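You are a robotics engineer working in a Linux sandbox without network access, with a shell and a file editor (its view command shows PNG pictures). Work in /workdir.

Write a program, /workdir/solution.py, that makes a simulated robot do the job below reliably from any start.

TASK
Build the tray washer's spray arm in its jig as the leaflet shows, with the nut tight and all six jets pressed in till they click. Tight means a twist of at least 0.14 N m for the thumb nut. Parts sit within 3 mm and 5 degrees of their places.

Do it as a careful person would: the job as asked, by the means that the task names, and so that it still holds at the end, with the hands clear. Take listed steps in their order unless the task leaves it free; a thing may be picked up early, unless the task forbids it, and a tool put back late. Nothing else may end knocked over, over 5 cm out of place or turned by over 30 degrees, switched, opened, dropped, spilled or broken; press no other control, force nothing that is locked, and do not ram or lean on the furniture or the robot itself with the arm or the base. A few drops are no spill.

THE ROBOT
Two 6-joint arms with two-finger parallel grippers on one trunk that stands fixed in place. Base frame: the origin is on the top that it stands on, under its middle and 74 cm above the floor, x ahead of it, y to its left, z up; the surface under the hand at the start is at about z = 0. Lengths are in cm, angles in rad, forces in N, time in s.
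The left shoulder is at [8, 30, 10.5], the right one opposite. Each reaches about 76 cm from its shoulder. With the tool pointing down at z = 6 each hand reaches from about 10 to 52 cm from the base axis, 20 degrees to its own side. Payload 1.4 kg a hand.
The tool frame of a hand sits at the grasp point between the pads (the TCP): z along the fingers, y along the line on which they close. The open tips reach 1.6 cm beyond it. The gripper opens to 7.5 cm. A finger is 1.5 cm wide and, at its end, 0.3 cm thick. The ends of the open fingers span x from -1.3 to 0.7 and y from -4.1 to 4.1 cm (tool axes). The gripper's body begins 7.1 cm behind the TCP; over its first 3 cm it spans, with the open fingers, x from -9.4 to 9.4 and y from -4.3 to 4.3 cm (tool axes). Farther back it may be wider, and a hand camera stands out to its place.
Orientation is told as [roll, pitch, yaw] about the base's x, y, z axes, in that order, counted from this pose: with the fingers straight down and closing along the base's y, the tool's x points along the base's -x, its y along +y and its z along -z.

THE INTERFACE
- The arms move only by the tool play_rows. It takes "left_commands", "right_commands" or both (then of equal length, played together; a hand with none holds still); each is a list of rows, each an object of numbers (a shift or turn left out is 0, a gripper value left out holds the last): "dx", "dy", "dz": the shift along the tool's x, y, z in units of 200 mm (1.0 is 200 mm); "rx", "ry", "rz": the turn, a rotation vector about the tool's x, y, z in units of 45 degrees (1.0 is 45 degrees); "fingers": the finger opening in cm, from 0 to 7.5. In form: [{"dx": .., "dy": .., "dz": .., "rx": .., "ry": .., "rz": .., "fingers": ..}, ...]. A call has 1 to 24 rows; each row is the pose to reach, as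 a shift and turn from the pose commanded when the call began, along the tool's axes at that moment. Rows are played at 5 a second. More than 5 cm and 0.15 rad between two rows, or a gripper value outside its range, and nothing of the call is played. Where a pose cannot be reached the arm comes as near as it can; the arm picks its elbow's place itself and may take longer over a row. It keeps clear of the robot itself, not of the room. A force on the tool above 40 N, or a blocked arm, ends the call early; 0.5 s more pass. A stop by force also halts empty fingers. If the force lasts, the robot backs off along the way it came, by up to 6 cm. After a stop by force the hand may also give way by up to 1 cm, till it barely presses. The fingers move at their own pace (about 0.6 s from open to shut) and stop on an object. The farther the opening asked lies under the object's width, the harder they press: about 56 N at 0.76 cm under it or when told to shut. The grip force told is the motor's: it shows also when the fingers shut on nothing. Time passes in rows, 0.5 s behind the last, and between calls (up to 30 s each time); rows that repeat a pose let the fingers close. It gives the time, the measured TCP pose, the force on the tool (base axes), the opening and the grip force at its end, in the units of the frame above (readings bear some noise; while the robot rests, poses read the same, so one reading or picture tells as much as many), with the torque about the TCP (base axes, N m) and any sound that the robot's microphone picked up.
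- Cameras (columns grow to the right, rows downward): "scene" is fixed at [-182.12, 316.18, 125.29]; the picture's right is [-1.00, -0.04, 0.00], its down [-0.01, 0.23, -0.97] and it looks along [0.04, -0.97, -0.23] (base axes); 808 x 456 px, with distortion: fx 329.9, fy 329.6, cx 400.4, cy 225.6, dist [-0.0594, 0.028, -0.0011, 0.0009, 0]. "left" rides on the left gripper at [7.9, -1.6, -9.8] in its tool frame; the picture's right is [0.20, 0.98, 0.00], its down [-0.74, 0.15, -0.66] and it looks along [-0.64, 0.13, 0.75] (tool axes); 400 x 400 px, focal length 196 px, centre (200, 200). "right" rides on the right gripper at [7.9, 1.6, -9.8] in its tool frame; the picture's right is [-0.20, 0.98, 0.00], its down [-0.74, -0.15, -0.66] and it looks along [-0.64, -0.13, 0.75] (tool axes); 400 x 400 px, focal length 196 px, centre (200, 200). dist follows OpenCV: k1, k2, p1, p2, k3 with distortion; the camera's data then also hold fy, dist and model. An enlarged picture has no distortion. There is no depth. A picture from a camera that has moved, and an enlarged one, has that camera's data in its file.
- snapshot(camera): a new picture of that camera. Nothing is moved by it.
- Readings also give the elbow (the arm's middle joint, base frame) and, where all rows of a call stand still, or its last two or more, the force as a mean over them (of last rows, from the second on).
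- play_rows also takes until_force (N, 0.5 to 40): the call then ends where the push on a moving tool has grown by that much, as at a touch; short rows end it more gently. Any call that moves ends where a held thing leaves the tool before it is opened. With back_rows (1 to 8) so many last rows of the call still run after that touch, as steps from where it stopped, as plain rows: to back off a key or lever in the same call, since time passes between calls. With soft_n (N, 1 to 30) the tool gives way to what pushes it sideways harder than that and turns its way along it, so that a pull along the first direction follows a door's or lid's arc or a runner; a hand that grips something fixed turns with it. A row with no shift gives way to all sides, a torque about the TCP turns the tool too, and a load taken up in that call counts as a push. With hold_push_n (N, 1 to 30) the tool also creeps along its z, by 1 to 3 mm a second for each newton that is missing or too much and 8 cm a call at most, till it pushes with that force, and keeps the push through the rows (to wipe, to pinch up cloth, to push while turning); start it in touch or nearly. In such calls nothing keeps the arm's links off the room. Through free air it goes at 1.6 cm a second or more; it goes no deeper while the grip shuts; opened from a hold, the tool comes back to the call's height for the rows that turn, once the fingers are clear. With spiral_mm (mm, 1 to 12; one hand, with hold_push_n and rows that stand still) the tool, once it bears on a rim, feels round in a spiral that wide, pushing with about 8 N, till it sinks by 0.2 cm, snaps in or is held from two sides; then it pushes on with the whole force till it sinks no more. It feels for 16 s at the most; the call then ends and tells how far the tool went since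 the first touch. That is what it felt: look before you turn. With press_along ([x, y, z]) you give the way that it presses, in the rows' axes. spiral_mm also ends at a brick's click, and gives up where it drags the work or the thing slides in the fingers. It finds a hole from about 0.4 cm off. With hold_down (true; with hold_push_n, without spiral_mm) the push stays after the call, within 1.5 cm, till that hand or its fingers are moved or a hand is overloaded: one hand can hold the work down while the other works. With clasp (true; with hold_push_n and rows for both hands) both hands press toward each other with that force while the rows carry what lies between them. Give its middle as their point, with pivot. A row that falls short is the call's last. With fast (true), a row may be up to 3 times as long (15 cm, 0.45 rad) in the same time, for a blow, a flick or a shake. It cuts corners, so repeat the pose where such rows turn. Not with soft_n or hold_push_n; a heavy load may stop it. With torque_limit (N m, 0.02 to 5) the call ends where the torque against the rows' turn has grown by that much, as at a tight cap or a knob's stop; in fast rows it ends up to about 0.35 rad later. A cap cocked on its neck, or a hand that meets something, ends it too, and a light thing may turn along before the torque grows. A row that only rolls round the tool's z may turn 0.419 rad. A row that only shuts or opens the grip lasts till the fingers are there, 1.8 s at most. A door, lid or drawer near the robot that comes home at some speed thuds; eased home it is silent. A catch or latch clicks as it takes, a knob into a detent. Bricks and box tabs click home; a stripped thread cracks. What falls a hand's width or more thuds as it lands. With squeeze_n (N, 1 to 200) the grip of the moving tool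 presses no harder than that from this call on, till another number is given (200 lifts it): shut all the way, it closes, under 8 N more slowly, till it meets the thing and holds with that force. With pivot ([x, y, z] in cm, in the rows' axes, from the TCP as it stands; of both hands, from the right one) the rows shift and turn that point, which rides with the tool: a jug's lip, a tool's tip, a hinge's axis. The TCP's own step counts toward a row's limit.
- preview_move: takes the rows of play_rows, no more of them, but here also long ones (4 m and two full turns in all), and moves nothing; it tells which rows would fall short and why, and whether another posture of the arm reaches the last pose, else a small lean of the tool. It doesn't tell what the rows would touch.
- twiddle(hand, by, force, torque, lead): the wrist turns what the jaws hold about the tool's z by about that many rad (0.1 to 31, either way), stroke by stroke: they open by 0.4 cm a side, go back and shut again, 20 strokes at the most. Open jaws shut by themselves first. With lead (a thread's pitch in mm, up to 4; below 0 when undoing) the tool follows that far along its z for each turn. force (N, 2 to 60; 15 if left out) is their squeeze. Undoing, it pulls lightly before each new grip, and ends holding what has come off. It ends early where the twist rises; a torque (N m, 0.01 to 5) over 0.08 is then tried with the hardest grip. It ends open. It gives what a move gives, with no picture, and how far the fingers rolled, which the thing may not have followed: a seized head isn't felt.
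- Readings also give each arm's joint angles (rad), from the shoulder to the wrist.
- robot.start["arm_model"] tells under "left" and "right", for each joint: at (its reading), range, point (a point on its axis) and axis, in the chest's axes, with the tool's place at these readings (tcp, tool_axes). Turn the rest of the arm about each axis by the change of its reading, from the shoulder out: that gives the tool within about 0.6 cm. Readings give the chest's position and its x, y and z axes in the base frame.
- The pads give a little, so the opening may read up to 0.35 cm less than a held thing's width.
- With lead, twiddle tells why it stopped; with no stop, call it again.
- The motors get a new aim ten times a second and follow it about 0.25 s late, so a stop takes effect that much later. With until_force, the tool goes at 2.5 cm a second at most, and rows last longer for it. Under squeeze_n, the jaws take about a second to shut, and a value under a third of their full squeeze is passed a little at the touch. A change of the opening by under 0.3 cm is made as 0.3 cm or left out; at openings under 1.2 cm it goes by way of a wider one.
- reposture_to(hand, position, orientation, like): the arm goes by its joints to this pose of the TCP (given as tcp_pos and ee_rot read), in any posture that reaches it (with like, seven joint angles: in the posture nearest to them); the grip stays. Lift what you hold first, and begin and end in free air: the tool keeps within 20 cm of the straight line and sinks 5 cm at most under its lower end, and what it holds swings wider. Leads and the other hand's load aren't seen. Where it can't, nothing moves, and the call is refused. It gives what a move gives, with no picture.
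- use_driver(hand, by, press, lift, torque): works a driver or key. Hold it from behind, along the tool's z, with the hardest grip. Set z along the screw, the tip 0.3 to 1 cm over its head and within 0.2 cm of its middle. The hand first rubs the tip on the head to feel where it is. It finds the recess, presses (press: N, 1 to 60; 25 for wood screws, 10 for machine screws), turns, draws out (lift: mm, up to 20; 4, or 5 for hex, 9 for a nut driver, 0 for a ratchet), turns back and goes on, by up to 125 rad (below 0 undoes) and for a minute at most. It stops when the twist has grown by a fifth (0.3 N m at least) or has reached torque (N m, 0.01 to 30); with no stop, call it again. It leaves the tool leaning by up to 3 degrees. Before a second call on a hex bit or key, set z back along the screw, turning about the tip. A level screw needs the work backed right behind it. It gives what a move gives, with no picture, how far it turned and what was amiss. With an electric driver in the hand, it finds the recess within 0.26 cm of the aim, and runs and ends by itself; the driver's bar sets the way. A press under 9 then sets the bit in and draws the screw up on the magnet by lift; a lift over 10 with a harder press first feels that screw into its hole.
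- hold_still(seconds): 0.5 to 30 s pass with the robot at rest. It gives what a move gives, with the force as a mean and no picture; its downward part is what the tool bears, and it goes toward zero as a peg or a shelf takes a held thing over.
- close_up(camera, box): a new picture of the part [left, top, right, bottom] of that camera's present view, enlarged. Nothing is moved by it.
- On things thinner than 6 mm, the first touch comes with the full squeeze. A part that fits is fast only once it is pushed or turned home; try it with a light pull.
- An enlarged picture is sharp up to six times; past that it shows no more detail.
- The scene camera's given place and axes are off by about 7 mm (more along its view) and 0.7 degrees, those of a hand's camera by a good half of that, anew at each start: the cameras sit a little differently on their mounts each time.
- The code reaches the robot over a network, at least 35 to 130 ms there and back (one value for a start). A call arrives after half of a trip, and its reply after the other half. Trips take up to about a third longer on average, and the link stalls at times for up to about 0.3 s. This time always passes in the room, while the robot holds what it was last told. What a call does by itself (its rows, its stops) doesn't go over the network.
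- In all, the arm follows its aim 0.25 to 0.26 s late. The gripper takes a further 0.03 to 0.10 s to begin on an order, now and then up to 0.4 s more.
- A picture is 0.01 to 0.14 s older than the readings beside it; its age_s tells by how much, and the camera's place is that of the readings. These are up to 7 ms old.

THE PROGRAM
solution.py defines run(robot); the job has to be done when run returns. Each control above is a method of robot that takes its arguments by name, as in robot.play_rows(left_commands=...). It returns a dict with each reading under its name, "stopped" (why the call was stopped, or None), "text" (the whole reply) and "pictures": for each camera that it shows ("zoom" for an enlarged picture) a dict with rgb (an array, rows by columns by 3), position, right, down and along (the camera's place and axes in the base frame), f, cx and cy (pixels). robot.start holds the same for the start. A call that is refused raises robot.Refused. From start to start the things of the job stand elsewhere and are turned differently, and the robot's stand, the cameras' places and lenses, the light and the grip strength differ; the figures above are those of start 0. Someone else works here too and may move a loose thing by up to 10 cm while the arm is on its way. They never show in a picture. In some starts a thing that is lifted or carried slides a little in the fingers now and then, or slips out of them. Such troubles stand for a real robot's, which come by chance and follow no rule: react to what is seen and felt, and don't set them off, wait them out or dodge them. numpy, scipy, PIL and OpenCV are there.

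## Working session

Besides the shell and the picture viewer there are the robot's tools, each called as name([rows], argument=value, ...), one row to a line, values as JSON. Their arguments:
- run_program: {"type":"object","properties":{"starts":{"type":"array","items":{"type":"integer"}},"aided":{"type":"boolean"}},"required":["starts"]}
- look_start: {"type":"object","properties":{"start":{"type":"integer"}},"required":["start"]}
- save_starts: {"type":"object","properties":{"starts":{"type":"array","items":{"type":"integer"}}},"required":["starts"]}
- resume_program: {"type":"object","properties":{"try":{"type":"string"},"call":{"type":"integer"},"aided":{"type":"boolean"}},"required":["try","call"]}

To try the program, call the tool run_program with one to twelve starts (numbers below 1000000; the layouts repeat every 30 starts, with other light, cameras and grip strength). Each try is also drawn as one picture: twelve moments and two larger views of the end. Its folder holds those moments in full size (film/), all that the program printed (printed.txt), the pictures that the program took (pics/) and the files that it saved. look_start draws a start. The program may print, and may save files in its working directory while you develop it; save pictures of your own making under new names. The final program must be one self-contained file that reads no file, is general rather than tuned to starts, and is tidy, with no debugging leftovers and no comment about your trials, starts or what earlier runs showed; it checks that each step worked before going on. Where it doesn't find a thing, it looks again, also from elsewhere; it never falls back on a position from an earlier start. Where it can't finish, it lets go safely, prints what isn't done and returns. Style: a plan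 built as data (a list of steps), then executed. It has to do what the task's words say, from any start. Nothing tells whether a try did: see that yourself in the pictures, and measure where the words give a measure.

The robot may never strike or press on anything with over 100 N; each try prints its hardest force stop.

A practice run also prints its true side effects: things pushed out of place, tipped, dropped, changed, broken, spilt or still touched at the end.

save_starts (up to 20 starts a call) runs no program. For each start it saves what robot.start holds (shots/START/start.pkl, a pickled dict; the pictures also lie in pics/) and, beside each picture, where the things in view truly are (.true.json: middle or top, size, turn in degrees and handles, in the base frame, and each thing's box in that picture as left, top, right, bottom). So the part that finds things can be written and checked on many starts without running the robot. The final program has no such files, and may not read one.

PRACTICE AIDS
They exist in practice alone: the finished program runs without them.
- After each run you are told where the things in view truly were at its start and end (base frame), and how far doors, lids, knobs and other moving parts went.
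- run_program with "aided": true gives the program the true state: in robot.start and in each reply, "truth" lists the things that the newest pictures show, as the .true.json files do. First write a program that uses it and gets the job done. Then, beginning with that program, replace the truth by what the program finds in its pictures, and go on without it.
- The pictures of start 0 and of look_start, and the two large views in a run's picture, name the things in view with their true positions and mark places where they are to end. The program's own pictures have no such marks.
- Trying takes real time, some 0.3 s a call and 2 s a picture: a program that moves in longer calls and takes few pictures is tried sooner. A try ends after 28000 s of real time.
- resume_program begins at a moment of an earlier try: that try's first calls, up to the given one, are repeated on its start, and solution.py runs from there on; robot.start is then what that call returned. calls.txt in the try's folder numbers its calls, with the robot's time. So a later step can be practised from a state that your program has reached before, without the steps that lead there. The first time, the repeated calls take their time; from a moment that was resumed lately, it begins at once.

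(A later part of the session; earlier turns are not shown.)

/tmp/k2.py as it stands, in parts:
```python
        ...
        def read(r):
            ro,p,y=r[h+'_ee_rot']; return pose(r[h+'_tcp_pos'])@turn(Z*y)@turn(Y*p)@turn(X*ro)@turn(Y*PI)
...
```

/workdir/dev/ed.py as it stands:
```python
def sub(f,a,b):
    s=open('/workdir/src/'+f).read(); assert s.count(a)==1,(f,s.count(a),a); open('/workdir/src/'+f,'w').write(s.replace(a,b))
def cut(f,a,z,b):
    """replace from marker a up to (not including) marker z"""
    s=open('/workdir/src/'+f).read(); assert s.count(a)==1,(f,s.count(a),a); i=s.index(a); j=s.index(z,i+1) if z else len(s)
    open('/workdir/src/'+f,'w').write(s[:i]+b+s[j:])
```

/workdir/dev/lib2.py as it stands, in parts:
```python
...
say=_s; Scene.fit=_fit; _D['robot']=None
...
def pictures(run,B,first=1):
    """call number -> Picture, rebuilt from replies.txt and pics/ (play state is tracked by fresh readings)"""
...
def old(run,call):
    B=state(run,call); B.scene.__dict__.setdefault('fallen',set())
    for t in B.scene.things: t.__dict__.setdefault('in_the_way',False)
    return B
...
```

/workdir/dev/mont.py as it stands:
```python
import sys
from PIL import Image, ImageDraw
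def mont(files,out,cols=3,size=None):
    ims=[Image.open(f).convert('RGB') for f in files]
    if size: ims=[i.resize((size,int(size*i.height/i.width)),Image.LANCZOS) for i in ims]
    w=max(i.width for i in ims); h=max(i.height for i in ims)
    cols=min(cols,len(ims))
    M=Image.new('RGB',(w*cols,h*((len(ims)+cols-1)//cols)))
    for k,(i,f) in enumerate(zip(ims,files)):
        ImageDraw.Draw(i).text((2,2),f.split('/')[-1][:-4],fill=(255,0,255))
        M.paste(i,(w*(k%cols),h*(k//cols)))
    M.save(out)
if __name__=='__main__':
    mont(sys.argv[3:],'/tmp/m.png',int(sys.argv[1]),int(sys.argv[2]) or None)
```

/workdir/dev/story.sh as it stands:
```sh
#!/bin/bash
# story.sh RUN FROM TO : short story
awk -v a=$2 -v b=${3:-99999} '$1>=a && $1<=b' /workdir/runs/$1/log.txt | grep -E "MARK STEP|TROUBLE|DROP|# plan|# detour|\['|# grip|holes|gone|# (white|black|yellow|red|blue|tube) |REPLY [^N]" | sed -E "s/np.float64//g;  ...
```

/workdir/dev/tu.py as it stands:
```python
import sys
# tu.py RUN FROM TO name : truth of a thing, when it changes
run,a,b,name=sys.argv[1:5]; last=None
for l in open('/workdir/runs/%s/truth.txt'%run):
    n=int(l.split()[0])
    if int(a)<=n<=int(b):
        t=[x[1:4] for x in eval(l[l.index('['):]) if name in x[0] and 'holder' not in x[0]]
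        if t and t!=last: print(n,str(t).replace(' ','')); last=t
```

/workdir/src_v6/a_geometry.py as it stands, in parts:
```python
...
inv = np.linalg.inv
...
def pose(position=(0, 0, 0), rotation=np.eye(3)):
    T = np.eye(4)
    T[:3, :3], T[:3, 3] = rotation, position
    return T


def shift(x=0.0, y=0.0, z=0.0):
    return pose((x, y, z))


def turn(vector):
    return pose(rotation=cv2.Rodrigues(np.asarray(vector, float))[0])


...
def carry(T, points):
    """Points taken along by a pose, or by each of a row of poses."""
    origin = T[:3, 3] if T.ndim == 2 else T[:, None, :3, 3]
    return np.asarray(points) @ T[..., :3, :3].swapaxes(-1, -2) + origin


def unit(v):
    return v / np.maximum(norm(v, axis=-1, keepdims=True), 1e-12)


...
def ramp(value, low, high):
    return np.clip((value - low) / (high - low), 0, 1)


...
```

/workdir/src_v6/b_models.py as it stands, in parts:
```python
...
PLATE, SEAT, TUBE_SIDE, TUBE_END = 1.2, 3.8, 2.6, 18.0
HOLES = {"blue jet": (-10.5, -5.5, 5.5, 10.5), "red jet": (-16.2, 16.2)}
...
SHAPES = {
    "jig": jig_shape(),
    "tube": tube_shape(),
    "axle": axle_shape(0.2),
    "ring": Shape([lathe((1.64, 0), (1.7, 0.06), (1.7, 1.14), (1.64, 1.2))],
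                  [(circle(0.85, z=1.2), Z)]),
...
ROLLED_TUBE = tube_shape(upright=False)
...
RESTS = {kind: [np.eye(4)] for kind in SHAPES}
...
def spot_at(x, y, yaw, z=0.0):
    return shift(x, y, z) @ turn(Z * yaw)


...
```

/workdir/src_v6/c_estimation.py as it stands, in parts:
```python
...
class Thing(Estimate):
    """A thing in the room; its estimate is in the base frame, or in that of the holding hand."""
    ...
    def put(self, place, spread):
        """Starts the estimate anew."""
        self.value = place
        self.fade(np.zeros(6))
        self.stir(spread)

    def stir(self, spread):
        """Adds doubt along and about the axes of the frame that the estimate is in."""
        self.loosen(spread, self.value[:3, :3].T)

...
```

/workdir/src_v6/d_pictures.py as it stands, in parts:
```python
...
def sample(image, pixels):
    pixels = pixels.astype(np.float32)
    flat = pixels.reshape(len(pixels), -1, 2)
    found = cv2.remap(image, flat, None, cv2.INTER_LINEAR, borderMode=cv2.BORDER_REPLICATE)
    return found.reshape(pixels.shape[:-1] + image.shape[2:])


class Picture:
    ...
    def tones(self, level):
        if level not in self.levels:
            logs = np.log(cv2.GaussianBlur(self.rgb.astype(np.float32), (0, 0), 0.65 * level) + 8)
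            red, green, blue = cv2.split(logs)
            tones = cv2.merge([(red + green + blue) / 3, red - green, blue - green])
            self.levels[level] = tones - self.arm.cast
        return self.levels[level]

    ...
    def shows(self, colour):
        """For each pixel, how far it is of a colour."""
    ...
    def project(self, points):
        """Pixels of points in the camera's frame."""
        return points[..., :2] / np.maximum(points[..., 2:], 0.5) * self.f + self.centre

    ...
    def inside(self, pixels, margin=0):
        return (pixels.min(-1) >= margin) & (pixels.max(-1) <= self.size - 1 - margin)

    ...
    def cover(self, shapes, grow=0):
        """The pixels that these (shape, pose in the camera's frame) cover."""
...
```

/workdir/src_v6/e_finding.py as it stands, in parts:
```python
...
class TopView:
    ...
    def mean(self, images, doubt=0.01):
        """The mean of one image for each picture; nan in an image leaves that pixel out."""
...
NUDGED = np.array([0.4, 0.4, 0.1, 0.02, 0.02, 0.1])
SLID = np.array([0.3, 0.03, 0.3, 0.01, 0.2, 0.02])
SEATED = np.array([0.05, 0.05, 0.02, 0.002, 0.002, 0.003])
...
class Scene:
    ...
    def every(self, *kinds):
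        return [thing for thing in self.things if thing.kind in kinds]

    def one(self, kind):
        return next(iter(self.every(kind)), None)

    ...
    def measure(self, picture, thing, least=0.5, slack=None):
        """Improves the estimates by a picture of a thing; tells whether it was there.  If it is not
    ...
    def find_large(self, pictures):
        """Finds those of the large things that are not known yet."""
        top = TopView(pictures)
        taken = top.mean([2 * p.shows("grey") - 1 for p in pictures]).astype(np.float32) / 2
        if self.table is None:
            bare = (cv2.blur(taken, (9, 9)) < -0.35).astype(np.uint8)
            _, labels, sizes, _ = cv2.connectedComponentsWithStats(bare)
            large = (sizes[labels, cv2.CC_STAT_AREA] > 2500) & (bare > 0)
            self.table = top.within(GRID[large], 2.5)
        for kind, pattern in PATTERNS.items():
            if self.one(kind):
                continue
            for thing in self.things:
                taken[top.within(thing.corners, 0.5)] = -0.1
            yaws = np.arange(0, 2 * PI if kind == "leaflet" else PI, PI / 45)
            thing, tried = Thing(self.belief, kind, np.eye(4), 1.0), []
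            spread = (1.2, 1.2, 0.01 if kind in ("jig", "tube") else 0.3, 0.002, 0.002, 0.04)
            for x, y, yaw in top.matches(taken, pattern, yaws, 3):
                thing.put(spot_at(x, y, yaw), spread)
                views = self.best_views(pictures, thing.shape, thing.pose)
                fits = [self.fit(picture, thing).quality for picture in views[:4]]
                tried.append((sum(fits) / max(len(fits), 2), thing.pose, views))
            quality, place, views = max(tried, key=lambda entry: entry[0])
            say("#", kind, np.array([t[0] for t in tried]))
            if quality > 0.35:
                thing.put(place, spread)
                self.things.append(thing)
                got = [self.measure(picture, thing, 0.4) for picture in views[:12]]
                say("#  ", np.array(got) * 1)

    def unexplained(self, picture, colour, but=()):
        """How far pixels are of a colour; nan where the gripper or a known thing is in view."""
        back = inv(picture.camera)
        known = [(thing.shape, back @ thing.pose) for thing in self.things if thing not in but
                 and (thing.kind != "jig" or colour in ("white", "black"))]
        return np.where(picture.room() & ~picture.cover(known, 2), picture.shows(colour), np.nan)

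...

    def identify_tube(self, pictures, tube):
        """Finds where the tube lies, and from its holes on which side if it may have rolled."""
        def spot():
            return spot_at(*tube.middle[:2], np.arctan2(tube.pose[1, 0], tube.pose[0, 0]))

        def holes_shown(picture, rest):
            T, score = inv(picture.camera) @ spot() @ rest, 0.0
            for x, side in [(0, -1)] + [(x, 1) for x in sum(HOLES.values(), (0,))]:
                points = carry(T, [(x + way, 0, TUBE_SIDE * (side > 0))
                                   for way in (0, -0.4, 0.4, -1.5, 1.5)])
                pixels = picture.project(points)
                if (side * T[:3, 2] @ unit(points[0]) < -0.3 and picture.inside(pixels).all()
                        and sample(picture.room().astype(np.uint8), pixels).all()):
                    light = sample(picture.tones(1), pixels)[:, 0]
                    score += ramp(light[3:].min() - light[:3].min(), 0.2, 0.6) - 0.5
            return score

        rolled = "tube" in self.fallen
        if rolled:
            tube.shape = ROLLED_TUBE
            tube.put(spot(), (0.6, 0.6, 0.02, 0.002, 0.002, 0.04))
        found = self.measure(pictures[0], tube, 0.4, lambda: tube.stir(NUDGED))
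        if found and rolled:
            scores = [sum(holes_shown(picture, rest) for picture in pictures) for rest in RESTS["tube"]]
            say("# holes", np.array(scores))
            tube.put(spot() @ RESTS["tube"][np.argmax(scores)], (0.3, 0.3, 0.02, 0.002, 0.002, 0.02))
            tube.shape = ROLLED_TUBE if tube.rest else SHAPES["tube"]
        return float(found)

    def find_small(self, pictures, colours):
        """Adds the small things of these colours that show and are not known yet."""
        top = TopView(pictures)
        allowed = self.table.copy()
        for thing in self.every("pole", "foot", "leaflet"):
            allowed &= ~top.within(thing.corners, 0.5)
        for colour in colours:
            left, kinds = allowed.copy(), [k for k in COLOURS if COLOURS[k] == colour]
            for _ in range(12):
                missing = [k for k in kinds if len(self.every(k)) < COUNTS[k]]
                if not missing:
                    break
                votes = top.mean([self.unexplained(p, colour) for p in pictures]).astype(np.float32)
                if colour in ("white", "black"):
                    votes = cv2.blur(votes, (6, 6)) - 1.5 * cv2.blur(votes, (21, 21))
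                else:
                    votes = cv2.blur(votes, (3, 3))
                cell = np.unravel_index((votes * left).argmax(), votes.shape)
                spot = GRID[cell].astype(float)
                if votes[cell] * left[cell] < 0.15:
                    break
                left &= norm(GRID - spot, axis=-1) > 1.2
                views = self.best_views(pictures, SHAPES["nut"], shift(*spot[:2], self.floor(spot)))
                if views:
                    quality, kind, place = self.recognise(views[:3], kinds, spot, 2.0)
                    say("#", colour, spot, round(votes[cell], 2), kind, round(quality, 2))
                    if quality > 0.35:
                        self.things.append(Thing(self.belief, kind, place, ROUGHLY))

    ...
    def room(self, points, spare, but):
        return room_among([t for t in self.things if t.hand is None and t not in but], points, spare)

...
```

```bash
cd /workdir && echo == 60; dev/story.sh 038_start60 420 | head -30; python dev/tu.py 038_start60 420 700 "spray tube" | awk 'NR%4==1' | head -14;  echo == 62; dev/story.sh 038_start62 420 | head -36; python dev/tu.py 038_start62 420 800 "spray tube" | awk 'NR%4==1' | head -14
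```

```text
== 60
422 DROP tube 7 10
426 T 'let go for practice')
428 tube [0.13 0.21 0.14]
450 tube [0.29 0.26 0.41]
453 T 'the tube is not where it seemed to be')
456 tube [0.07 0.14 0.07]
479 tube [0.48 0.33 0.17]
482 holes [-3. -3. -0.5 -0.5]
487 holes [-6. -6. -1. -1.]
487 plan tube 2 [8.61 2.87 1.3 ] home 0.08 direct inf
487 detour inf None
487 T 'no hand can take the tube')
487 plan tube 2 [8.61 2.87 1.3 ] home 0.08 direct inf
487 detour 8.80 ('left', ([16. , -15.6]), (3.78), (2.60))
504 grip tube 2.55 2.60 [0.45 0.1 0.28 -0. 0.01 -0. ]
532 holes [-3. -0.5 -3. -0.5]
534 holes [-6. -3.5 -3.5 -1. ]
534 plan tube 3 [17.13 -15.67 1.3 ] home 0.08 direct inf
534 detour 4.54 ('left', ([41.2, 54.4]), (1.72), (2.60))
544 grip tube 2.55 2.60 [0. -0.01 0.25 0. 0. -0. ]
571 holes [-3. -0.5 -3. -0.5]
573 holes [-6. -3.5 -3.5 -1. ]
573 plan tube 3 [40.7 53.33 1.3 ] home 0.08 direct inf
573 detour 3.82 ('left', ([41.2, 54.4]), (1.72), (2.60))
589 grip tube 2.55 2.60 [-0.09 0.07 -0.11 -0. -0. -0. ]
616 holes [1. -0.5 -3. 0.5]
618 holes [4. -3. -3.5 1. ]
618 plan tube 0 [40.17 53.55 1.3 ] home 0.08 direct 0.08
631 grip tube 2.58 2.60 [-0.01 -0.02 0.02 0. 0.01 0. ]
804 T 'the tube does not go in')
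420 [[[11.8,2.1,4.3],87.0,1]]
504 [[[9.5,9.7,1.3],83.0,90]]
508 [[[15.5,-11.0,9.4],91.0,139]]
512 [[[15.7,-8.9,4.3],95.0,147]]
516 [[[15.8,-8.9,3.0],95.0,147]]
521 [[[15.5,-8.8,2.4],96.0,149]]
527 [[[15.5,-8.8,1.8],95.0,150]]
547 [[[34.2,54.4,5.0],180.0,125]]
551 [[[34.5,54.3,3.9],180.0,124]]
555 [[[34.4,54.3,2.6],179.0,124]]
559 [[[34.5,54.4,1.8],179.0,123]]
590 [[[34.2,53.0,4.3],179.0,90]]
594 [[[34.9,54.0,4.8],179.0,33]]
598 [[[34.8,54.0,3.6],180.0,33]]
== 62
420 grip tube 2.55 2.60 [-0.06 0.03 -0.08 0. -0. -0. ]
423 DROP tube 5 7
425 REPLY None ['heard: thud']
427 T 'let go for practice')
430 gone blue jet [15.74 4.01 0.96]
430 tube [0.1 0.25 0. ]
450 tube [0.44 0.38 0.21]
453 ['blue jet2 0.53 165', 'blue jet0 0.50 14', 'blue jet0 0.47 330', 'blue jet0 0.45 195']
453 blue [1.6 12.4 1. ] 0.99 blue jet 0.53
453 holes [-3. -3. -0.5 -0.5]
458 holes [-6. -3.5 -3.5 -1. ]
458 plan tube 3 [16.67 -0.34 1.3 ] home 0.08 direct inf
458 detour 4.27 ('left', ([35.6, -32.4]), (1.66), (2.60))
471 grip tube 2.55 2.60 [-0.02 0.01 -0.06 0. 0. -0. ]
503 holes [-3.5 -0.5 -3.5 -0.5]
505 holes [-5.5 -2.5 -3.8 -1. ]
505 plan tube 3 [37.42 -35.11 1.3 ] home 0.08 direct inf
505 detour 3.92 ('right', ([38.4, -35.2]), (1.66), (2.6))
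521 grip tube 2.55 2.60 [-0.04 0.03 0.08 -0. -0. 0. ]
548 holes [-2.5 -0.5 -2.5 -0.5]
550 holes [-3.5 -2.5 -3.5 -1. ]
550 plan tube 3 [37.4 -34.82 1.3 ] home 0.08 direct inf
550 detour 3.92 ('right', ([38.4, -35.2]), (1.66), (2.6))
564 grip tube 2.58 2.60 [-0.07 -0.03 0.01 0. 0. -0. ]
591 holes [-2.5 -0.5 -2.5 -0.5]
593 holes [-5.5 -2.5 -3.48 -1. ]
593 plan tube 3 [37.23 -35.55 1.3 ] home 0.08 direct inf
593 detour 3.92 ('right', ([38.4, -35.2]), (1.66), (2.6))
603 grip tube 2.55 2.60 [0.01 -0.05 -0.02 -0. -0. -0. ]
631 holes [2.5 -0.5 -2.5 0.5]
633 holes [-5.5 -2.5 -3.5 -1. ]
633 plan tube 3 [37.33 -35.01 1.3 ] home 0.08 direct inf
633 detour 3.92 ('right', ([38.4, -35.2]), (1.66), (2.6))
642 grip tube 2.58 2.60 [-0.06 0.02 -0.13 0. -0. -0. ]
670 holes [-2.5 -0.5 -2.5 -0.5]
673 holes [-5.5 -3. -3.5 -1. ]
420 [[[24.4,1.6,1.3],-83.0,0]]
425 [[[17.2,3.7,1.3],-97.0,90]]
475 [[[38.3,-30.3,4.2],-152.0,145]]
480 [[[39.2,-30.6,4.4],-152.0,147]]
484 [[[39.2,-30.6,3.2],-152.0,147]]
488 [[[39.1,-30.7,2.1],-152.0,147]]
494 [[[39.5,-31.0,2.6],-151.0,147]]
524 [[[41.8,-33.6,5.1],-150.0,147]]
528 [[[41.7,-33.5,4.1],-150.0,147]]
532 [[[41.7,-33.5,2.8],-150.0,147]]
536 [[[41.8,-33.5,1.8],-150.0,148]]
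541 [[[42.1,-33.9,1.8],-150.0,148]]
565 [[[41.0,-32.6,4.3],-151.0,179]]
569 [[[42.4,-33.0,4.6],-150.0,123]]
```

```bash
cd /workdir && echo == 68; dev/story.sh 038_start68 430 | head -40; python dev/tu.py 038_start68 430 800 "spray tube" | awk 'NR%5==1' | head -14; python dev/tu.py 038_start68 430 800 "brass axle" | head; python dev/tu.py 038_start68 430 800 "bearing ring" | head -5; cat src/d_pictures.py | sed -n 1,120p
```

```text
== 68
436 grip tube 2.58 2.60 [-0.02 0.01 0.01 -0. 0. -0. ]
438 DROP tube 1 9
442 T 'let go for practice')
445 tube [0.15 0.34 0.13]
465 tube [0.29 0.44 0.25]
468 holes [-3. -2.5 -0.5 -0.5]
472 holes [-6. -3. -3.5 -1. ]
472 plan tube 3 [14.67 0.69 1.3 ] home 0.07 direct inf
472 detour 4.25 ('left', ([35.6, -26.8]), (1.66), (2.60))
490 grip tube 2.53 2.60 [-0.01 -0.01 -0.03 -0. -0. -0. ]
522 holes [-3.5 -0.5 -3.5 -0.5]
525 holes [-6. -3.5 -4. -1. ]
525 plan tube 3 [36.97 -29.15 1.3 ] home 0.07 direct inf
525 detour 3.94 ('right', ([35.6, -32.4]), (1.66), (2.6))
535 grip tube 2.53 2.60 [-0.02 0.01 -0.03 0. 0. 0. ]
536 REPLY stopped in row 4 (right hand): the held thing left the tool; the commanded pose is now the measured 
536 T 'the tube has slipped out of the fingers')
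539 tube [0.23 0.1 0.09]
562 tube [0.58 0.24 0. ]
565 T 'the tube is not where it seemed to be')
567 tube [0.27 0.19 0.22]
589 tube [0.23 0.4 0.22]
593 T 'the tube is not where it seemed to be')
597 tube [0.18 0.23 0.29]
617 tube [0.2 0.2 0. ]
638 tube [0.62 0.44 0.24]
641 holes [-3. 0.34 0.63 -0.5 ]
645 gone nut [40.92 -8.75 0.8 ]
645 ['nut1 0.00 195']
645 black [41.6 -10. 1. ] 0.37 nut 0.00
645 ['nut1 0.00 195']
645 black [42.8 -10. 1. ] 0.25 nut 0.00
645 ['nut1 0.00 195']
645 black [42. -8.8 1. ] 0.24 nut 0.00
645 ['nut1 0.00 14']
645 black [42. -11.2 1. ] 0.15 nut 0.00
645 holes [-6. -3.23 -1.94 -1. ]
645 plan tube 3 [47.71 -21.64 1.3 ] home 0.07 direct inf
645 detour 3.99 ('right', ([46.8, -24. ]), (1.72), (2.6))
661 grip tube 2.55 2.60 [-0.07 0.01 -0.06 0. -0. -0. ]
430 [[[15.1,15.5,1.3],-92.0,0]]
492 [[[45.9,-19.4,13.7],-147.0,153]]
497 [[[46.6,-19.7,4.5],-147.0,147]]
502 [[[46.5,-19.6,3.3],-147.0,146]]
507 [[[46.7,-19.8,2.0],-147.0,147]]
512 [[[46.8,-19.9,2.2],-147.0,147]]
661 [[[47.5,-21.9,1.3],-146.0,90]]
666 [[[47.0,-24.1,4.8],-150.0,147]]
671 [[[47.3,-23.9,3.5],-150.0,147]]
676 [[[47.1,-24.0,1.9],-150.0,147]]
685 [[[46.6,-23.3,1.3],-149.0,180]]
430 [[[32.5,9.0,4.6],-180.0,0]]
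492 [[[35.0,9.0,4.0],178.0,71]]
430 [[[32.4,9.0,3.2],21.0,0]]
492 [[[33.8,9.0,3.6],43.0,71]]


# ------------------------------------------------------------------------------------------------
# Pictures, and fitting shapes to their edges
# ------------------------------------------------------------------------------------------------

def belongs(tones, colour):
    """How far tones (log brightness, log red to green, log blue to green) are of a colour."""
    red, blue = tones[..., 1], tones[..., 2]
    if colour == "red":
        return ramp(red, 0.3, 0.6) * ramp(blue + 0.5 * red, -0.1, 0.2)
    if colour == "blue":
        return ramp(blue, 0.18, 0.36)
    if colour == "yellow":
        return ramp(-blue - 0.5 * abs(red), 0.15, 0.4)
    return ramp(red, -0.24, -0.12)


def sample(image, pixels):
    pixels = pixels.astype(np.float32)
    flat = pixels.reshape(len(pixels), -1, 2)
    found = cv2.remap(image, flat, None, cv2.INTER_LINEAR, borderMode=cv2.BORDER_REPLICATE)
    return found.reshape(pixels.shape[:-1] + image.shape[2:])


class Picture:
    """A picture of a hand's camera, with the arm's state at that moment."""

    def __init__(self, arm, data):
        self.arm, self.joints, self.gap, self.play = arm, arm.joints, arm.gap, arm.play
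        self.rgb, self.f = np.ascontiguousarray(data["rgb"]), data["f"]
        self.centre, self.size = np.array([data["cx"], data["cy"]]) - 0.5, len(self.rgb)
        self.levels, self.enlarged = {}, self.f > 0.6 * self.size

    @property
    def camera(self):
        return self.arm.pose_at(self.joints, self.play) @ self.arm.mount.value

    def tones(self, level):
        if level not in self.levels:
            logs = np.log(cv2.GaussianBlur(self.rgb.astype(np.float32), (0, 0), 0.65 * level) + 8)
            red, green, blue = cv2.split(logs)
            tones = cv2.merge([(red + green + blue) / 3, red - green, blue - green])
            self.levels[level] = tones - self.arm.cast
        return self.levels[level]

    def table_tones(self):
        tones = self.tones(2)[:self.size // 2].reshape(-1, 3)
        table = (tones[:, 1] < -0.15) & (abs(tones[:, 2]) < 0.2)
        return np.median(tones[table] if table.any() else tones, axis=0)

    def shows(self, colour):
        """For each pixel, how far it is of a colour."""
        share = belongs(self.tones(1), colour)
        if colour in ("white", "black"):
            brighter = self.tones(1)[..., 0] - self.table_tones()[0]
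            share = share * ramp(brighter if colour == "white" else -brighter, 0.2, 0.45)
            for other in ("red", "blue", "yellow"):
                share = share * (1 - belongs(self.tones(1), other))
        return share

    def project(self, points):
        """Pixels of points in the camera's frame."""
        return points[..., :2] / np.maximum(points[..., 2:], 0.5) * self.f + self.centre

    def rays(self, pixels):
        return np.c_[(pixels - self.centre) / self.f, np.ones(len(pixels))]

    def ground(self, pixel, height):
        """The point at this height that a pixel shows."""
        camera = self.camera
        ray = camera[:3, :3] @ self.rays(pixel[None])[0]
        return camera[:3, 3] + ray * (height - camera[2, 3]) / min(ray[2], -0.05)

    def inside(self, pixels, margin=0):
        return (pixels.min(-1) >= margin) & (pixels.max(-1) <= self.size - 1 - margin)

    def gripper(self):
        """The gripper's shapes with their poses in the camera's frame."""
        T = inv(self.arm.mount.value)
        return [(gripper_shape(self.gap), T), (PALM, T)]

    def cover(self, shapes, grow=0):
        """The pixels that these (shape, pose in the camera's frame) cover."""
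        mask = np.zeros((self.size, self.size), np.uint8)
        for shape, T in shapes:
            for solid in shape.solids:
                corners = carry(T, solid)
                if corners[:, 2].max() > 1:
                    hull = cv2.convexHull(np.round(self.project(corners)).astype(np.int32))
                    cv2.fillConvexPoly(mask, hull, 1)
        return cv2.dilate(mask, np.ones((2 * grow + 1,) * 2)) > 0

    def best_overlap(self, signs, shape, T, reach):
        """The greatest sum of signs under a shape's outline, and the shift that gives it."""
        cover, reach = self.cover([(shape, T)]).astype(np.uint8), int(reach) + 1
        x, y, width, height = cv2.boundingRect(cover)
        if width == 0:
            return 0.0, np.zeros(2)
        window = np.pad(signs, reach)[y:y + height + 2 * reach, x:x + width + 2 * reach]
        sums = cv2.matchTemplate(window, cover[y:y + height, x:x + width].astype(np.float32),
                                 cv2.TM_CCORR)
        _, best, _, step = cv2.minMaxLoc(sums)
        return best, np.array(step, float) - reach

    def room(self):
        """The pixels that show the room and not the gripper."""
        mask = ~self.cover(self.gripper(), 5)
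        mask[max(0, int(self.centre[1] + 0.53 * self.f)):] = False
        return mask


class Edges:
    """The edges of a shape that should show in a picture, at one pose in the camera's frame."""

    def __init__(self, picture, shape, colour, T, blockers):
        self.picture, self.colour = picture, colour
        index, outline = shape.seen_from(inv(T)[:3, 3])
        points = carry(T, shape.points[index])
        keep = picture.inside(picture.project(points), 3) & (points[:, 2] > 2)
```

```bash
cd /workdir && ls runs/038_start64/pics | grep png | awk -F_ '$1>=234 && $1<=244' | tr '\n' ' '; for r in 40 46 49 61 65 66; do n=$(grep "DROP tube" runs/038_start$r/log.txt | cut -d' ' -f1); echo $r $n $(python dev/tu.py 038_start$r $((n+2)) $((n+70)) "spray tube" | head -2); done; cat src/c_estimation.py | sed -n '/^class Thing/,/^class Arm/p'; python dev/mont.py 3 400 $(ls runs/038_start64/pics/*.png | awk -F/ '{split($4,a,"_"); if (a[1]>=234 && a[1]<=244) print}' | head -6)
```

```text
40 283 285 [[[16.3,-10.9,1.3],-90.0,90]] 335 [[[16.3,-10.8,4.2],-90.0,90]]
46 330 332 [[[14.8,1.2,1.3],-97.0,180]]
49 340 342 [[[22.8,0.8,1.3],-93.0,0]] 367 [[[22.9,0.8,1.3],-93.0,0]]
61 465
65 424 426 [[[18.6,-6.0,1.3],-90.0,90]] 475 [[[18.6,-5.9,4.3],-90.0,90]]
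66 296 298 [[[23.1,-13.4,2.1],50.0,176]] 339 [[[23.2,-13.5,2.2],50.0,177]]
class Thing(Estimate):
    """A thing in the room; its estimate is in the base frame, or in that of the holding hand."""

    def __init__(self, belief, kind, place, spread):
        super().__init__(belief, place, np.zeros(6))
        self.kind, self.shape = kind, SHAPES[kind]
        self.hand, self.grasp, self.seat, self.angle = None, None, None, 0.0
        self.inspected, self.in_the_way, self.setbacks, self.tried = False, False, 0, []
        self.put(place, spread)

    def put(self, place, spread):
        """Starts the estimate anew."""
        self.value = place
        self.fade(np.zeros(6))
        self.stir(spread)

    def stir(self, spread):
        """Adds doubt along and about the axes of the frame that the estimate is in."""
        self.loosen(spread, self.value[:3, :3].T)

    def pass_to(self, hand):
        """Takes the estimate into the frame of a hand, or with None back to the base frame."""
        self.belief.recast(self, lambda: inv(hand.pose) @ self.pose if hand else self.pose,
                           (hand or self.hand).estimates + [self])
        self.hand = hand

    @property
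    def pose(self):
        return self.hand.pose @ self.value if self.hand else self.value

    @property
    def middle(self):
        return carry(self.pose, self.shape.middle)

    @property
    def rest(self):
        """The number of the way in which it lies."""
        return int(np.argmax([rest[2, :3] @ self.pose[2, :3] for rest in RESTS[self.kind]]))

    @property
    def corners(self):
        return carry(self.pose, self.shape.corners)


def camera_pose(data):
    return pose(data["position"], squared(np.array([data[k] for k in ("right", "down", "along")]).T))


class Arm:Traceback (most recent call last):
  File "/workdir/dev/mont.py", line 14, in <module>
    mont(sys.argv[3:],'/tmp/m.png',int(sys.argv[1]),int(sys.argv[2]) or None)
    ~~~~^^^^^^^^^^^^^^^^^^^^^^^^^^^^^^^^^^^^^^^^^^^^^^^^^^^^^^^^^^^^^^^^^^^^^
  File "/workdir/dev/mont.py", line 6, in mont
    w=max(i.width for i in ims); h=max(i.height for i in ims)
ValueError: max() iterable argument is empty
```

View /tmp/m.png

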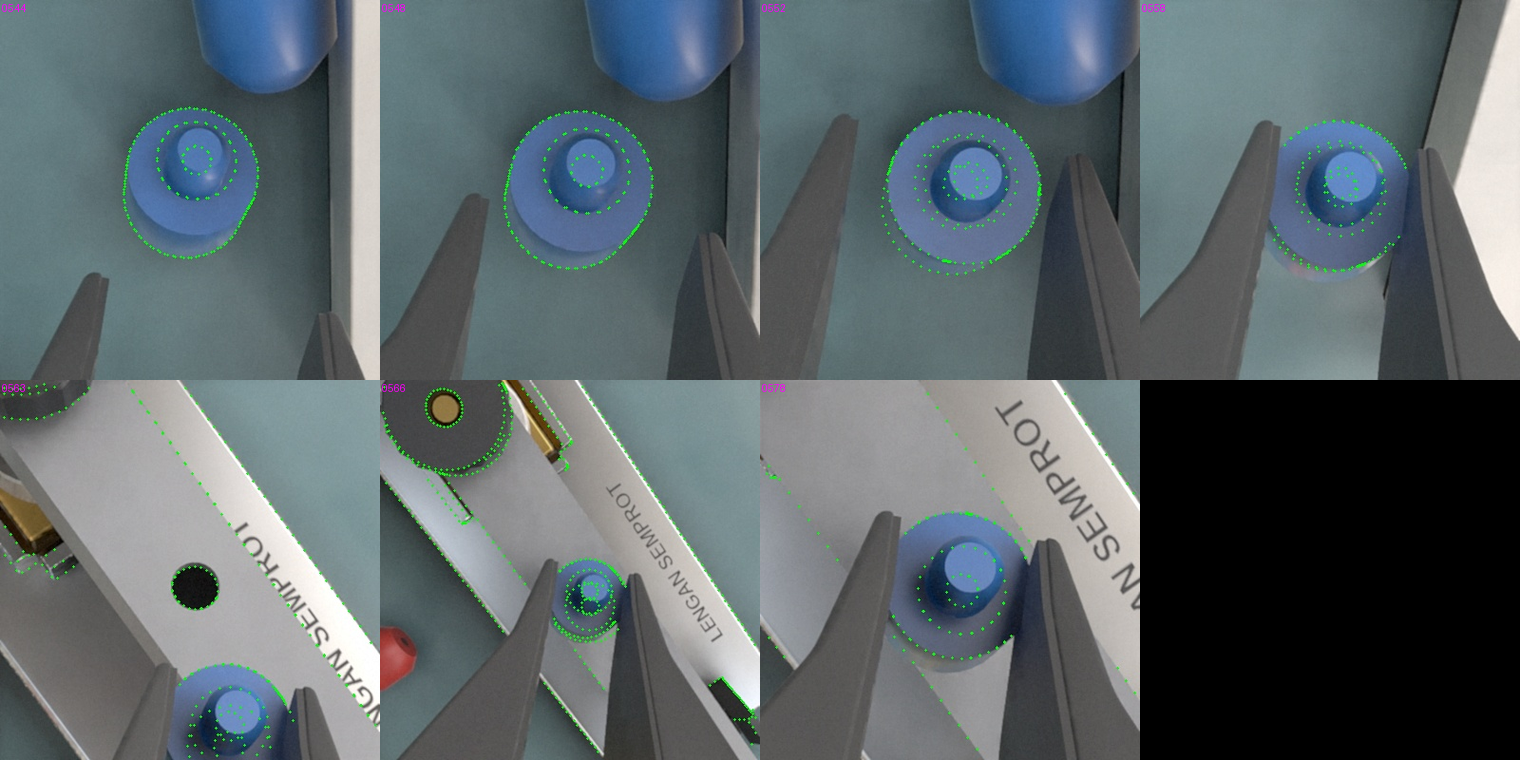

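```bash
cd /workdir && cat > /tmp/p.py <<'E'
import sys,glob,os
run,a,b=sys.argv[1],int(sys.argv[2]),int(sys.argv[3])
d='/workdir/runs/%s/'%run
files=sorted((f for f in glob.glob(d+'pics/*.png') if not os.path.basename(f).startswith('000')),key=lambda f:int(os.path.basename(f).split('_')[0]))
for l in open(d+'replies.txt'):
    n,c=l.split()[:2]
    if c in('snapshot','close_up'):
        f=files.pop(0)
        if a<=int(n)<=b: print(f)
E
cp /tmp/p.py dev/pp.py; python dev/mont.py 3 400 $(python dev/pp.py 038_start64 234 260 | sed -n '1p;2p;3p;8p;9p;10p')
```

```text
(no output)
```

View /tmp/m.png

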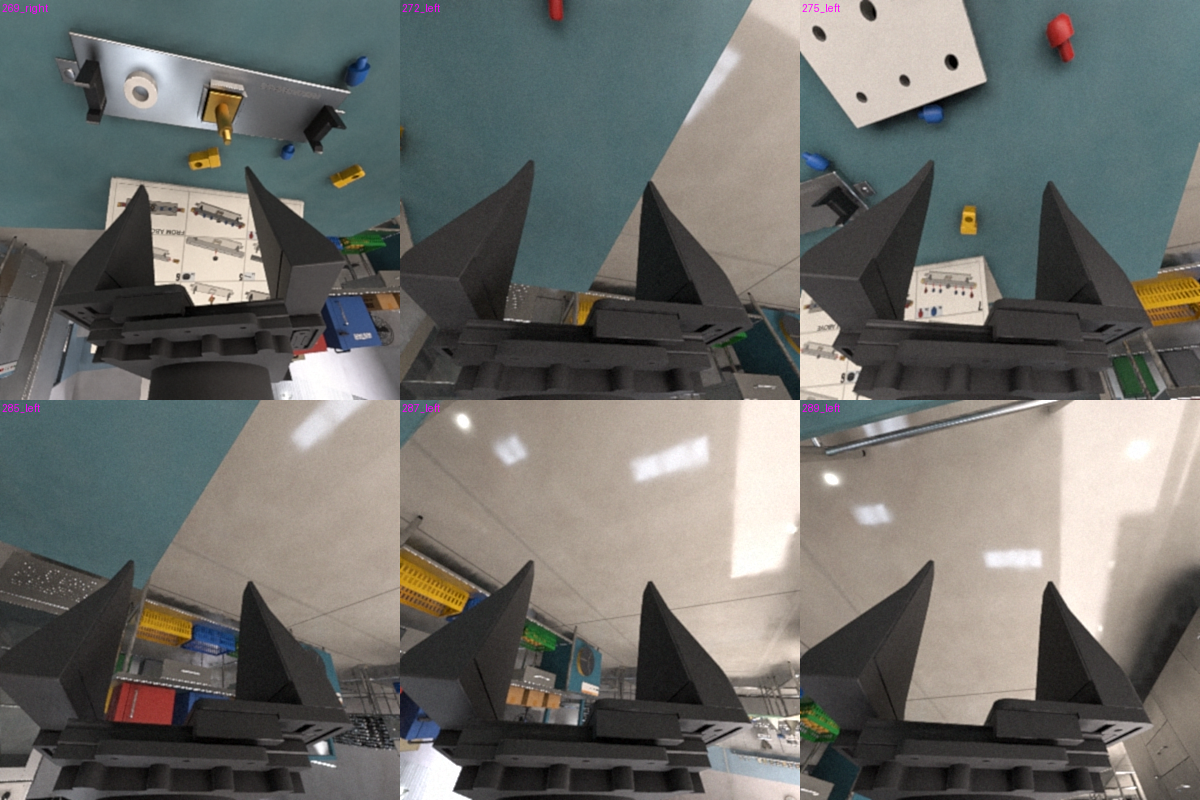

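```bash
cd /workdir && sed -n 120,254p src/d_pictures.py; cat dev/ed.py
```

```text
        keep = picture.inside(picture.project(points), 3) & (points[:, 2] > 2)
        for other, place in blockers:
            back = inv(place)
            keep[keep] = ~other.hides(carry(back, points[keep]), back[:3, 3], 0.06)
        self.index, self.outline, self.points = index[keep], outline[keep], points[keep]
        self.place(shape, T)

    def place(self, shape, T):
        picture, index, R = self.picture, self.index, T[:3, :3]
        points = self.points = carry(T, shape.points[index])
        self.pixels, self.scale = picture.project(points), picture.f / points[:, 2]
        slope = np.concatenate([np.tile(np.eye(2), (len(index), 1, 1)),
                                -points[:, :2, None] / points[:, 2:, None]], axis=2)
        slope = self.scale[:, None, None] * slope @ R
        along = (slope @ shape.tangents[index, :, None])[..., 0]
        normals = unit(along[:, ::-1] * [-1, 1])
        out = np.sum(normals * (slope @ shape.outward[index, :, None])[..., 0], axis=1)
        self.normals = normals * np.where(out < 0, -1, 1)[:, None]
        self.lengths = shape.lengths[index] * norm(along, axis=1)
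        self.motion = np.concatenate([slope, np.cross(shape.points[index, None], slope)], axis=2)
        self.slopes = (self.normals[:, None] @ self.motion)[:, 0]
        self.weights = np.minimum(self.lengths / 8, 1) * np.where(self.outline, 1, 0.6)

    def fitness(self, level, pixels, inner, outer, some=slice(None)):
        """How well the tones on both sides of some pixels suit the shape's colour."""
        fitness = belongs(inner, self.colour)
        if self.colour in ("red", "blue", "yellow"):
            inward = (-0.2 * self.scale[:, None] * self.normals)[some, None]
            deeper = belongs(sample(self.picture.tones(level), pixels + inward), self.colour)
            fitness = np.maximum(fitness, deeper) * (1 - 0.85 * belongs(outer, self.colour))
        return np.where(self.outline[some, None], 0.15 + 0.85 * fitness, 0.7)

    def sweep(self, doubt):
        """Tries poses along the three main ways of the doubt; gives the best step, its level of
        detail, and steps along the other ways that matter."""
        root = np.linalg.cholesky(doubt + 1e-10 * np.eye(6))
        moves = self.slopes @ root
        spread, ways = np.linalg.eigh(moves.T * self.weights @ moves / self.weights.sum())
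        spread, ways = np.sqrt(abs(spread[::-1])), ways[:, ::-1]
        for level in (1, 2, 4, 8):
            counts = np.round(2.5 * spread[:3] / level)
            if np.prod(2 * counts + 1) < 2500 and spread[3] < 2 * level:
                break
        counts = np.minimum(counts, (20, 15, 3))
        grid = np.array(list(itertools.product(*[np.arange(-n, n + 1) for n in counts])))
        grid = grid * np.maximum(level / spread[:3], 2.5 / (counts + 1))
        steps = grid @ (root @ ways[:, :3]).T
        some = slice(None, None, 1 + len(self.index) // 130)
        pixels = self.pixels[some, None] + steps @ self.motion[some].transpose(0, 2, 1)
        across = 1.3 * level * self.normals[some, None]
        inner, outer = (sample(self.picture.tones(level), pixels + s * across) for s in (-1, 1))
        strength = np.tanh(norm(inner - outer, axis=-1) / 0.3)
        strength *= self.fitness(level, pixels, inner, outer, some)
        weights = self.weights[some] / self.weights[some].sum()
        scores = weights @ strength - 0.008 * np.sum(grid ** 2, axis=1)
        return steps[scores.argmax()], level, 1.6 * (root @ ways).T[2:][spread[2:] > 0.8]

    def search(self, level, reach=4):
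        """For each point, the way along its normal to the likeliest edge, and a weight."""
        steps = np.arange(-reach - 2, reach + 3)
        line = self.pixels[:, None] + level * steps[:, None] * self.normals[:, None]
        aside = 1.5 * level * self.normals[:, None, ::-1] * [-1, 1]
        tones = sum(sample(self.picture.tones(level), line + s * aside) for s in (-1, 0, 1)) / 3
        change = norm(tones[:, 2:] - tones[:, :-2], axis=-1)
        before, here, after = change[:, :-2], change[:, 1:-1], change[:, 2:]
        strength = np.tanh(here / 0.2) * (here >= before) * (here > after) * (here > 0.035)
        strength *= self.fitness(level, line[:, 2:-2], tones[:, :-4], tones[:, 4:])
        best = (strength * np.exp(-1.2 * (steps[2:-2] / reach) ** 2)).argmax(1)
        before, here, after, strength = (a[np.arange(len(best)), best]
                                         for a in (before, here, after, strength))
        between_pixels = 0.5 * (before - after) / np.minimum(before - 2 * here + after, -1e-6)
        return level * (best - reach + np.clip(between_pixels, -0.5, 0.5)), strength


class Fit:
    """A shape fitted to a picture, starting from a pose in the camera's frame and its covariance.

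    quality is the share of the expected edges that was found, evidence their length in pixels."""

    def __init__(self, picture, shape, colour, prior, doubt, blockers, start=np.zeros(6)):
        self.pose, self.quality, self.evidence, self.strain = prior @ nudge(start), 0.0, 0.0, 0.0
        edges = Edges(picture, shape, colour, self.pose, blockers)
        self.expected = edges.lengths.sum()
        if self.expected < 30:
            return
        step, first, self.untried = edges.sweep(doubt)
        self.pose = self.pose @ nudge(step)
        stiffness = inv(doubt + 1e-10 * np.eye(6))
        for level in [k for k in (8, 4, 2) if k <= max(first, 2)] + [1, 1]:
            edges = Edges(picture, shape, colour, self.pose, blockers)
            if edges.lengths.sum() < 30:
                return
            for reach in (4, 3):
                ways, strength = edges.search(level, reach)
                J, step, astray = edges.slopes, np.zeros(6), six(inv(prior) @ self.pose)
                for width in (4, 2, 1.2):
                    misses = ways - J @ step
                    weights = strength * edges.weights / (0.5 * level) ** 2
                    weights = weights / (1 + (misses / (width * level)) ** 2) ** 2
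                    self.information = J.T * weights @ J
                    step = np.linalg.solve(self.information + stiffness,
                                           J.T @ (weights * ways) - stiffness @ astray)
                self.pose = self.pose @ nudge(step)
                edges.place(shape, self.pose)
        misses = ways - J @ step
        self.pull = J.T @ (weights * misses)
        found = ramp(strength, 0.1, 0.4) / (1 + (misses / (0.8 + 0.02 * edges.scale)) ** 4)
        self.quality = found @ edges.weights / edges.weights.sum()
        self.evidence = found @ edges.lengths
        self.strain = (astray + step) @ stiffness @ (astray + step)
        self.size = norm(edges.points.std(0))
        self.sight = inv(self.pose) @ np.r_[edges.points.mean(0), 1], inv(self.pose)[:3, 3]

    @classmethod
    def best(cls, *problem):
        """The best of the fits that start from the prior and from poses round it."""
        fits = [cls(*problem)]
        if fits[0].quality:
            fits += [cls(*problem, sign * step) for step in fits[0].untried for sign in (-1, 1)]
        return max(fits, key=lambda fit: fit.quality - 0.001 * fit.strain)

    def residuals(self):
        """A function of the true pose that is zero if the fit is right, with the model's errors
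        allowed for."""
        middle, eye = self.sight[0][:3], self.sight[1]
        ray = (middle - eye) * 0.02 / (1.5 + self.size)
        floor = np.diag([0.015 ** 2] * 3 + [(0.001 + 0.01 / self.size) ** 2] * 3)
        floor[:3, :3] += np.outer(ray, ray)
        lever = np.eye(6)
        lever[:3, 3:] = np.cross(np.eye(3), middle)
        soften = inv(np.eye(6) + self.information @ lever @ floor @ lever.T)
        values, vectors = np.linalg.eigh(soften @ self.information)
        values = np.sqrt(np.maximum(values, 1e-6))
        aim, back = vectors.T @ soften @ self.pull / values, inv(self.pose)
        return lambda T: values * (vectors.T @ six(back @ T)) - aim
def sub(f,a,b):
    s=open('/workdir/src/'+f).read(); assert s.count(a)==1,(f,s.count(a),a); open('/workdir/src/'+f,'w').write(s.replace(a,b))
def cut(f,a,z,b):
    """replace from marker a up to (not including) marker z"""
    s=open('/workdir/src/'+f).read(); assert s.count(a)==1,(f,s.count(a),a); i=s.index(a); j=s.index(z,i+1) if z else len(s)
    open('/workdir/src/'+f,'w').write(s[:i]+b+s[j:])
```

```bash
cd /workdir && cat > /tmp/e1.py <<'E'
exec(open('/workdir/dev/ed.py').read())
cut('e_finding.py','    def identify_tube(self, pictures, tube):','    def find_small(','''    def tube_spot(self, pictures, tube):
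        """The frame of the spot that the tube lies on, from where its ends show and what is under it."""
        along, axis = np.arange(-360, 361) * TUBE_END / 180, tube.pose[:3, 0]
        votes = np.zeros(len(along))
        for picture in pictures:
            line = carry(inv(picture.camera), tube.middle + TUBE_SIDE / 2 * Z + along[:, None] * axis)
            pixels = picture.project(line)
            grey = sample(self.unexplained(picture, "grey", [tube]).astype(np.float32), pixels)
            votes += (picture.inside(pixels) & (line[:, 2] > 3)) * np.nan_to_num(grey - 0.5)
        best = np.argmax(np.convolve(votes, np.ones(361), "same") - 0.5 * abs(along))
        spot = spot_at(*(tube.middle + along[best] * axis)[:2], np.arctan2(axis[1], axis[0]))
        points = np.vstack([0.999 * TUBE_END * np.array([X, -X])] + [
            carry(inv(spot) @ base.pose, base.shape.points) for base in self.every("jig", "holder")])
        points = points[(abs(points[:, :2]) < (TUBE_END, TUBE_SIDE / 2 - 0.3)).all(1)]
        (a, _, low), (b, _, high) = points[points[:, 0] < 0].T[..., None], points[points[:, 0] > 0].T
        slopes = (high - low) / (b - a)
        props = np.unravel_index(np.argmax(low - slopes * a), slopes.shape)
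        say("# tube spot", along[best], (low - slopes * a)[props], slopes[props])
        return spot @ shift(z=(low - slopes * a)[props]) @ turn(-Y * np.arctan(slopes[props]))

    def identify_tube(self, pictures, tube):
        """Finds where the tube lies, and from its holes on which side if it may have fallen."""
        def holes_shown(picture, rest):
            T, score = inv(picture.camera) @ tube.pose @ rest, 0.0
            for x, side in [(0, -1)] + [(x, 1) for x in sum(HOLES.values(), (0,))]:
                points = carry(T, [(x + way, 0, TUBE_SIDE * (side > 0))
                                   for way in (0, -0.4, 0.4, -1.5, 1.5)])
                pixels = picture.project(points)
                if (side * T[:3, 2] @ unit(points[0]) < -0.3 and picture.inside(pixels).all()
                        and sample(picture.room().astype(np.uint8), pixels).all()):
                    light = sample(picture.tones(1), pixels)[:, 0]
                    score += ramp(light[3:].min() - light[:3].min(), 0.2, 0.6) - 0.5
            return score

        if "tube" not in self.fallen:
            return float(self.measure(pictures[0], tube, 0.4, lambda: tube.stir(NUDGED)))
        tube.shape = ROLLED_TUBE
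        for _ in range(2):
            tube.put(self.tube_spot(pictures, tube), (0.6, 0.6, 0.02, 0.002, 0.002, 0.04))
            found = self.measure(pictures[0], tube, 0.4, lambda: tube.stir(PROPPED))
        scores = [sum(holes_shown(picture, rest) for picture in pictures) for rest in RESTS["tube"]]
        say("# holes", found, np.array(scores))
        tube.put(tube.pose @ RESTS["tube"][np.argmax(scores)], (0.3, 0.3, 0.1, 0.005, 0.005, 0.02))
        tube.shape = ROLLED_TUBE if tube.rest else SHAPES["tube"]
        return float(found)

''')
sub('e_finding.py','SLID = np.array','PROPPED = np.array([0.3, 0.3, 0.5, 0.03, 0.03, 0.02])\nSLID = np.array')
sub('e_finding.py','''            thing, tried = Thing(self.belief, kind, np.eye(4), 1.0), []
''','''            thing, tried = Thing(self.belief, kind, np.eye(4), 1.0), []
            if kind == "tube" and kind in self.fallen:
                thing.shape = ROLLED_TUBE
''')
sub('e_finding.py','''                 and (thing.kind != "jig" or colour in ("white", "black"))]''','''                 and not (thing.kind in ("jig", "holder") and colour in ("red", "blue", "yellow"))]''')
E
python /tmp/e1.py; cat dev/lib.py; cat > /tmp/t1.py <<'E'
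exec(open('/workdir/dev/lib2.py').read())
# holder yellowness over runs
for d in sorted(glob.glob('/workdir/runs/03[578]_start*')):
    run=os.path.basename(d)
    n=sorted(int(os.path.basename(f)[:-4]) for f in glob.glob(d+'/state/*.pkl'))[1]
    try: B=old(run,n)
    except Exception as e: print(run,e); continue
    h=B.scene.one('holder')
    if not h: print(run,'no holder'); continue
    P=pictures(run,B); out=[]
    for k,p in P.items():
        if k>n or p.enlarged: continue
        m=p.cover([(h.shape,inv(p.camera)@h.pose)])&p.room()
        m=cv2.erode(m.astype(np.uint8),np.ones((5,5)))>0
        if m.sum()>500: out.append(p.shows('yellow')[m].mean())
    print(run,np.round(np.max(out),2),np.round(np.mean(out),2),end=' | ')
E
python /tmp/t1.py
```

```text
import pickle,time,glob,sys,os,json
for f in sorted(glob.glob('/workdir/'+os.environ.get('SRC','src')+'/[a-y]_*.py')): exec(compile(open(f).read(),f,'exec'))
say=print if os.environ.get("V") else lambda *a:0
np.set_printoptions(precision=2,suppress=True,linewidth=200)
def draw(p,items,sc=1,gamma=.75):
    im=cv2.resize((255*(p.rgb/255.)**gamma).astype(np.uint8),None,fx=sc,fy=sc,interpolation=cv2.INTER_CUBIC)
    for S,T,bl in items:
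        e=Edges(p,S,None,T,bl)
        for u in e.pixels: cv2.circle(im,tuple(np.round((u+0.5)*sc-0.5).astype(int)),0 if sc==1 else 1,(0,255,0),-1)
    return im
def save(ims,cols=1,f='/tmp/m.png',size=None):
    ims=[cv2.resize(i,(size,size*i.shape[0]//i.shape[1]),interpolation=cv2.INTER_AREA) if size else i for i in ims]
    while len(ims)%cols: ims.append(0*ims[0])
    cv2.imwrite(f,np.vstack([np.hstack(ims[i:i+cols]) for i in range(0,len(ims),cols)])[:,:,::-1])
def load(run):
    log=pickle.load(open(run+'/log.pkl','rb')); st=log[0][2]; B=Scene(st); A={a.name:a for a in B.arms}
    P=[Picture(A[h],st['pictures'][h]) for h in A]; Zs=[]; truth={}
    for n,kw,r in log:
        if 'left_tcp_pos' in r:
            for a in A.values(): a.note(r)
        for t in r.get('truth',[]): truth[(t['name'],tuple(t['centre']))]=t
        if n in('snapshot','close_up'): (P if n=='snapshot' else Zs).append(Picture(A[kw['camera']],list(r['pictures'].values())[0]))
    return B,A,P,Zs,list(truth.values())

NAMES={'spray tube':'tube','end stopper':'stopper','thumb nut':'nut','jet holder':'holder','bearing ring':'ring'}
def compare(S,truth):
    out=[]; used=set()
    for t in truth:
        k=NAMES.get(t['name'],t['name']); k='axle' if 'axle' in k else k; c=S.every(k)
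        if not c: out.append('MISSING %s %s'%(k,t['centre'])); continue
        b=min(c,key=lambda x:norm(x.middle-t['centre'])); d=b.middle-t['centre']
        if norm(d)>4: out.append('MISSING %s %s'%(k,t['centre'])); continue
        used.add(b); ax=b.pose[:3,2] if 'jet' in k else -b.pose[:3,0] if k=='stopper' else b.pose[:3,1] if k=='leaflet' else b.pose[:3,0]
        per={'tube':180,'holder':180,'leaflet':180,'axle':90}.get(k,360); e=(np.degrees(np.arctan2(ax[1],ax[0]))-t['yaw']+per/2)%per-per/2
        out.append('%s %.1f,%.1f,%.1f%s'%(k[:4],*d,'' if k in('ring','nut') else '/%.0f'%e))
    out+=['EXTRA %s %s'%(x.kind,x.middle) for x in S.things if x not in used and x.kind not in('jig','pole','foot')]
    return '; '.join(out)
035_start11 0.0 0.0 | 035_start16 0.0 0.0 | 035_start18 0.0 0.0 | 035_start3 0.0 0.0 | 035_start30 0.0 0.0 | 035_start31 0.0 0.0 | 035_start32 0.0 0.0 | 035_start35 0.0 0.0 | 035_start36 0.0 0.0 | 035_start38 0.0 0.0 | 035_start4 0.0 0.0 | 035_start9 0.0 0.0 | 037_start3 0.0 0.0 | 037_start33 0.0 0.0 | 037_start36 0.0 0.0 | 037_start37 0.0 0.0 | 037_start39 0.0 0.0 | 037_start40 0.0 0.0 | 037_start41 0.0 0.0 | 037_start42 0.0 0.0 | 037_start43 0.0 0.0 | 037_start44 0.0 0.0 | 037_start45 0.0 0.0 | 037_start47 0.0 0.0 | 038_start40 0.0 0.0 | 038_start43 0.0 0.0 | 038_start46 0.0 0.0 | 038_start48 0.0 0.0 | 038_start49 0.0 0.0 | 038_start60 0.0 0.0 | 038_start61 0.0 0.0 | 038_start62 0.0 0.0 | 038_start64 0.0 0.0 | 038_start65 0.0 0.0 | 038_start66 0.0 0.0 | 038_start68 0.0 0.0 | 
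```

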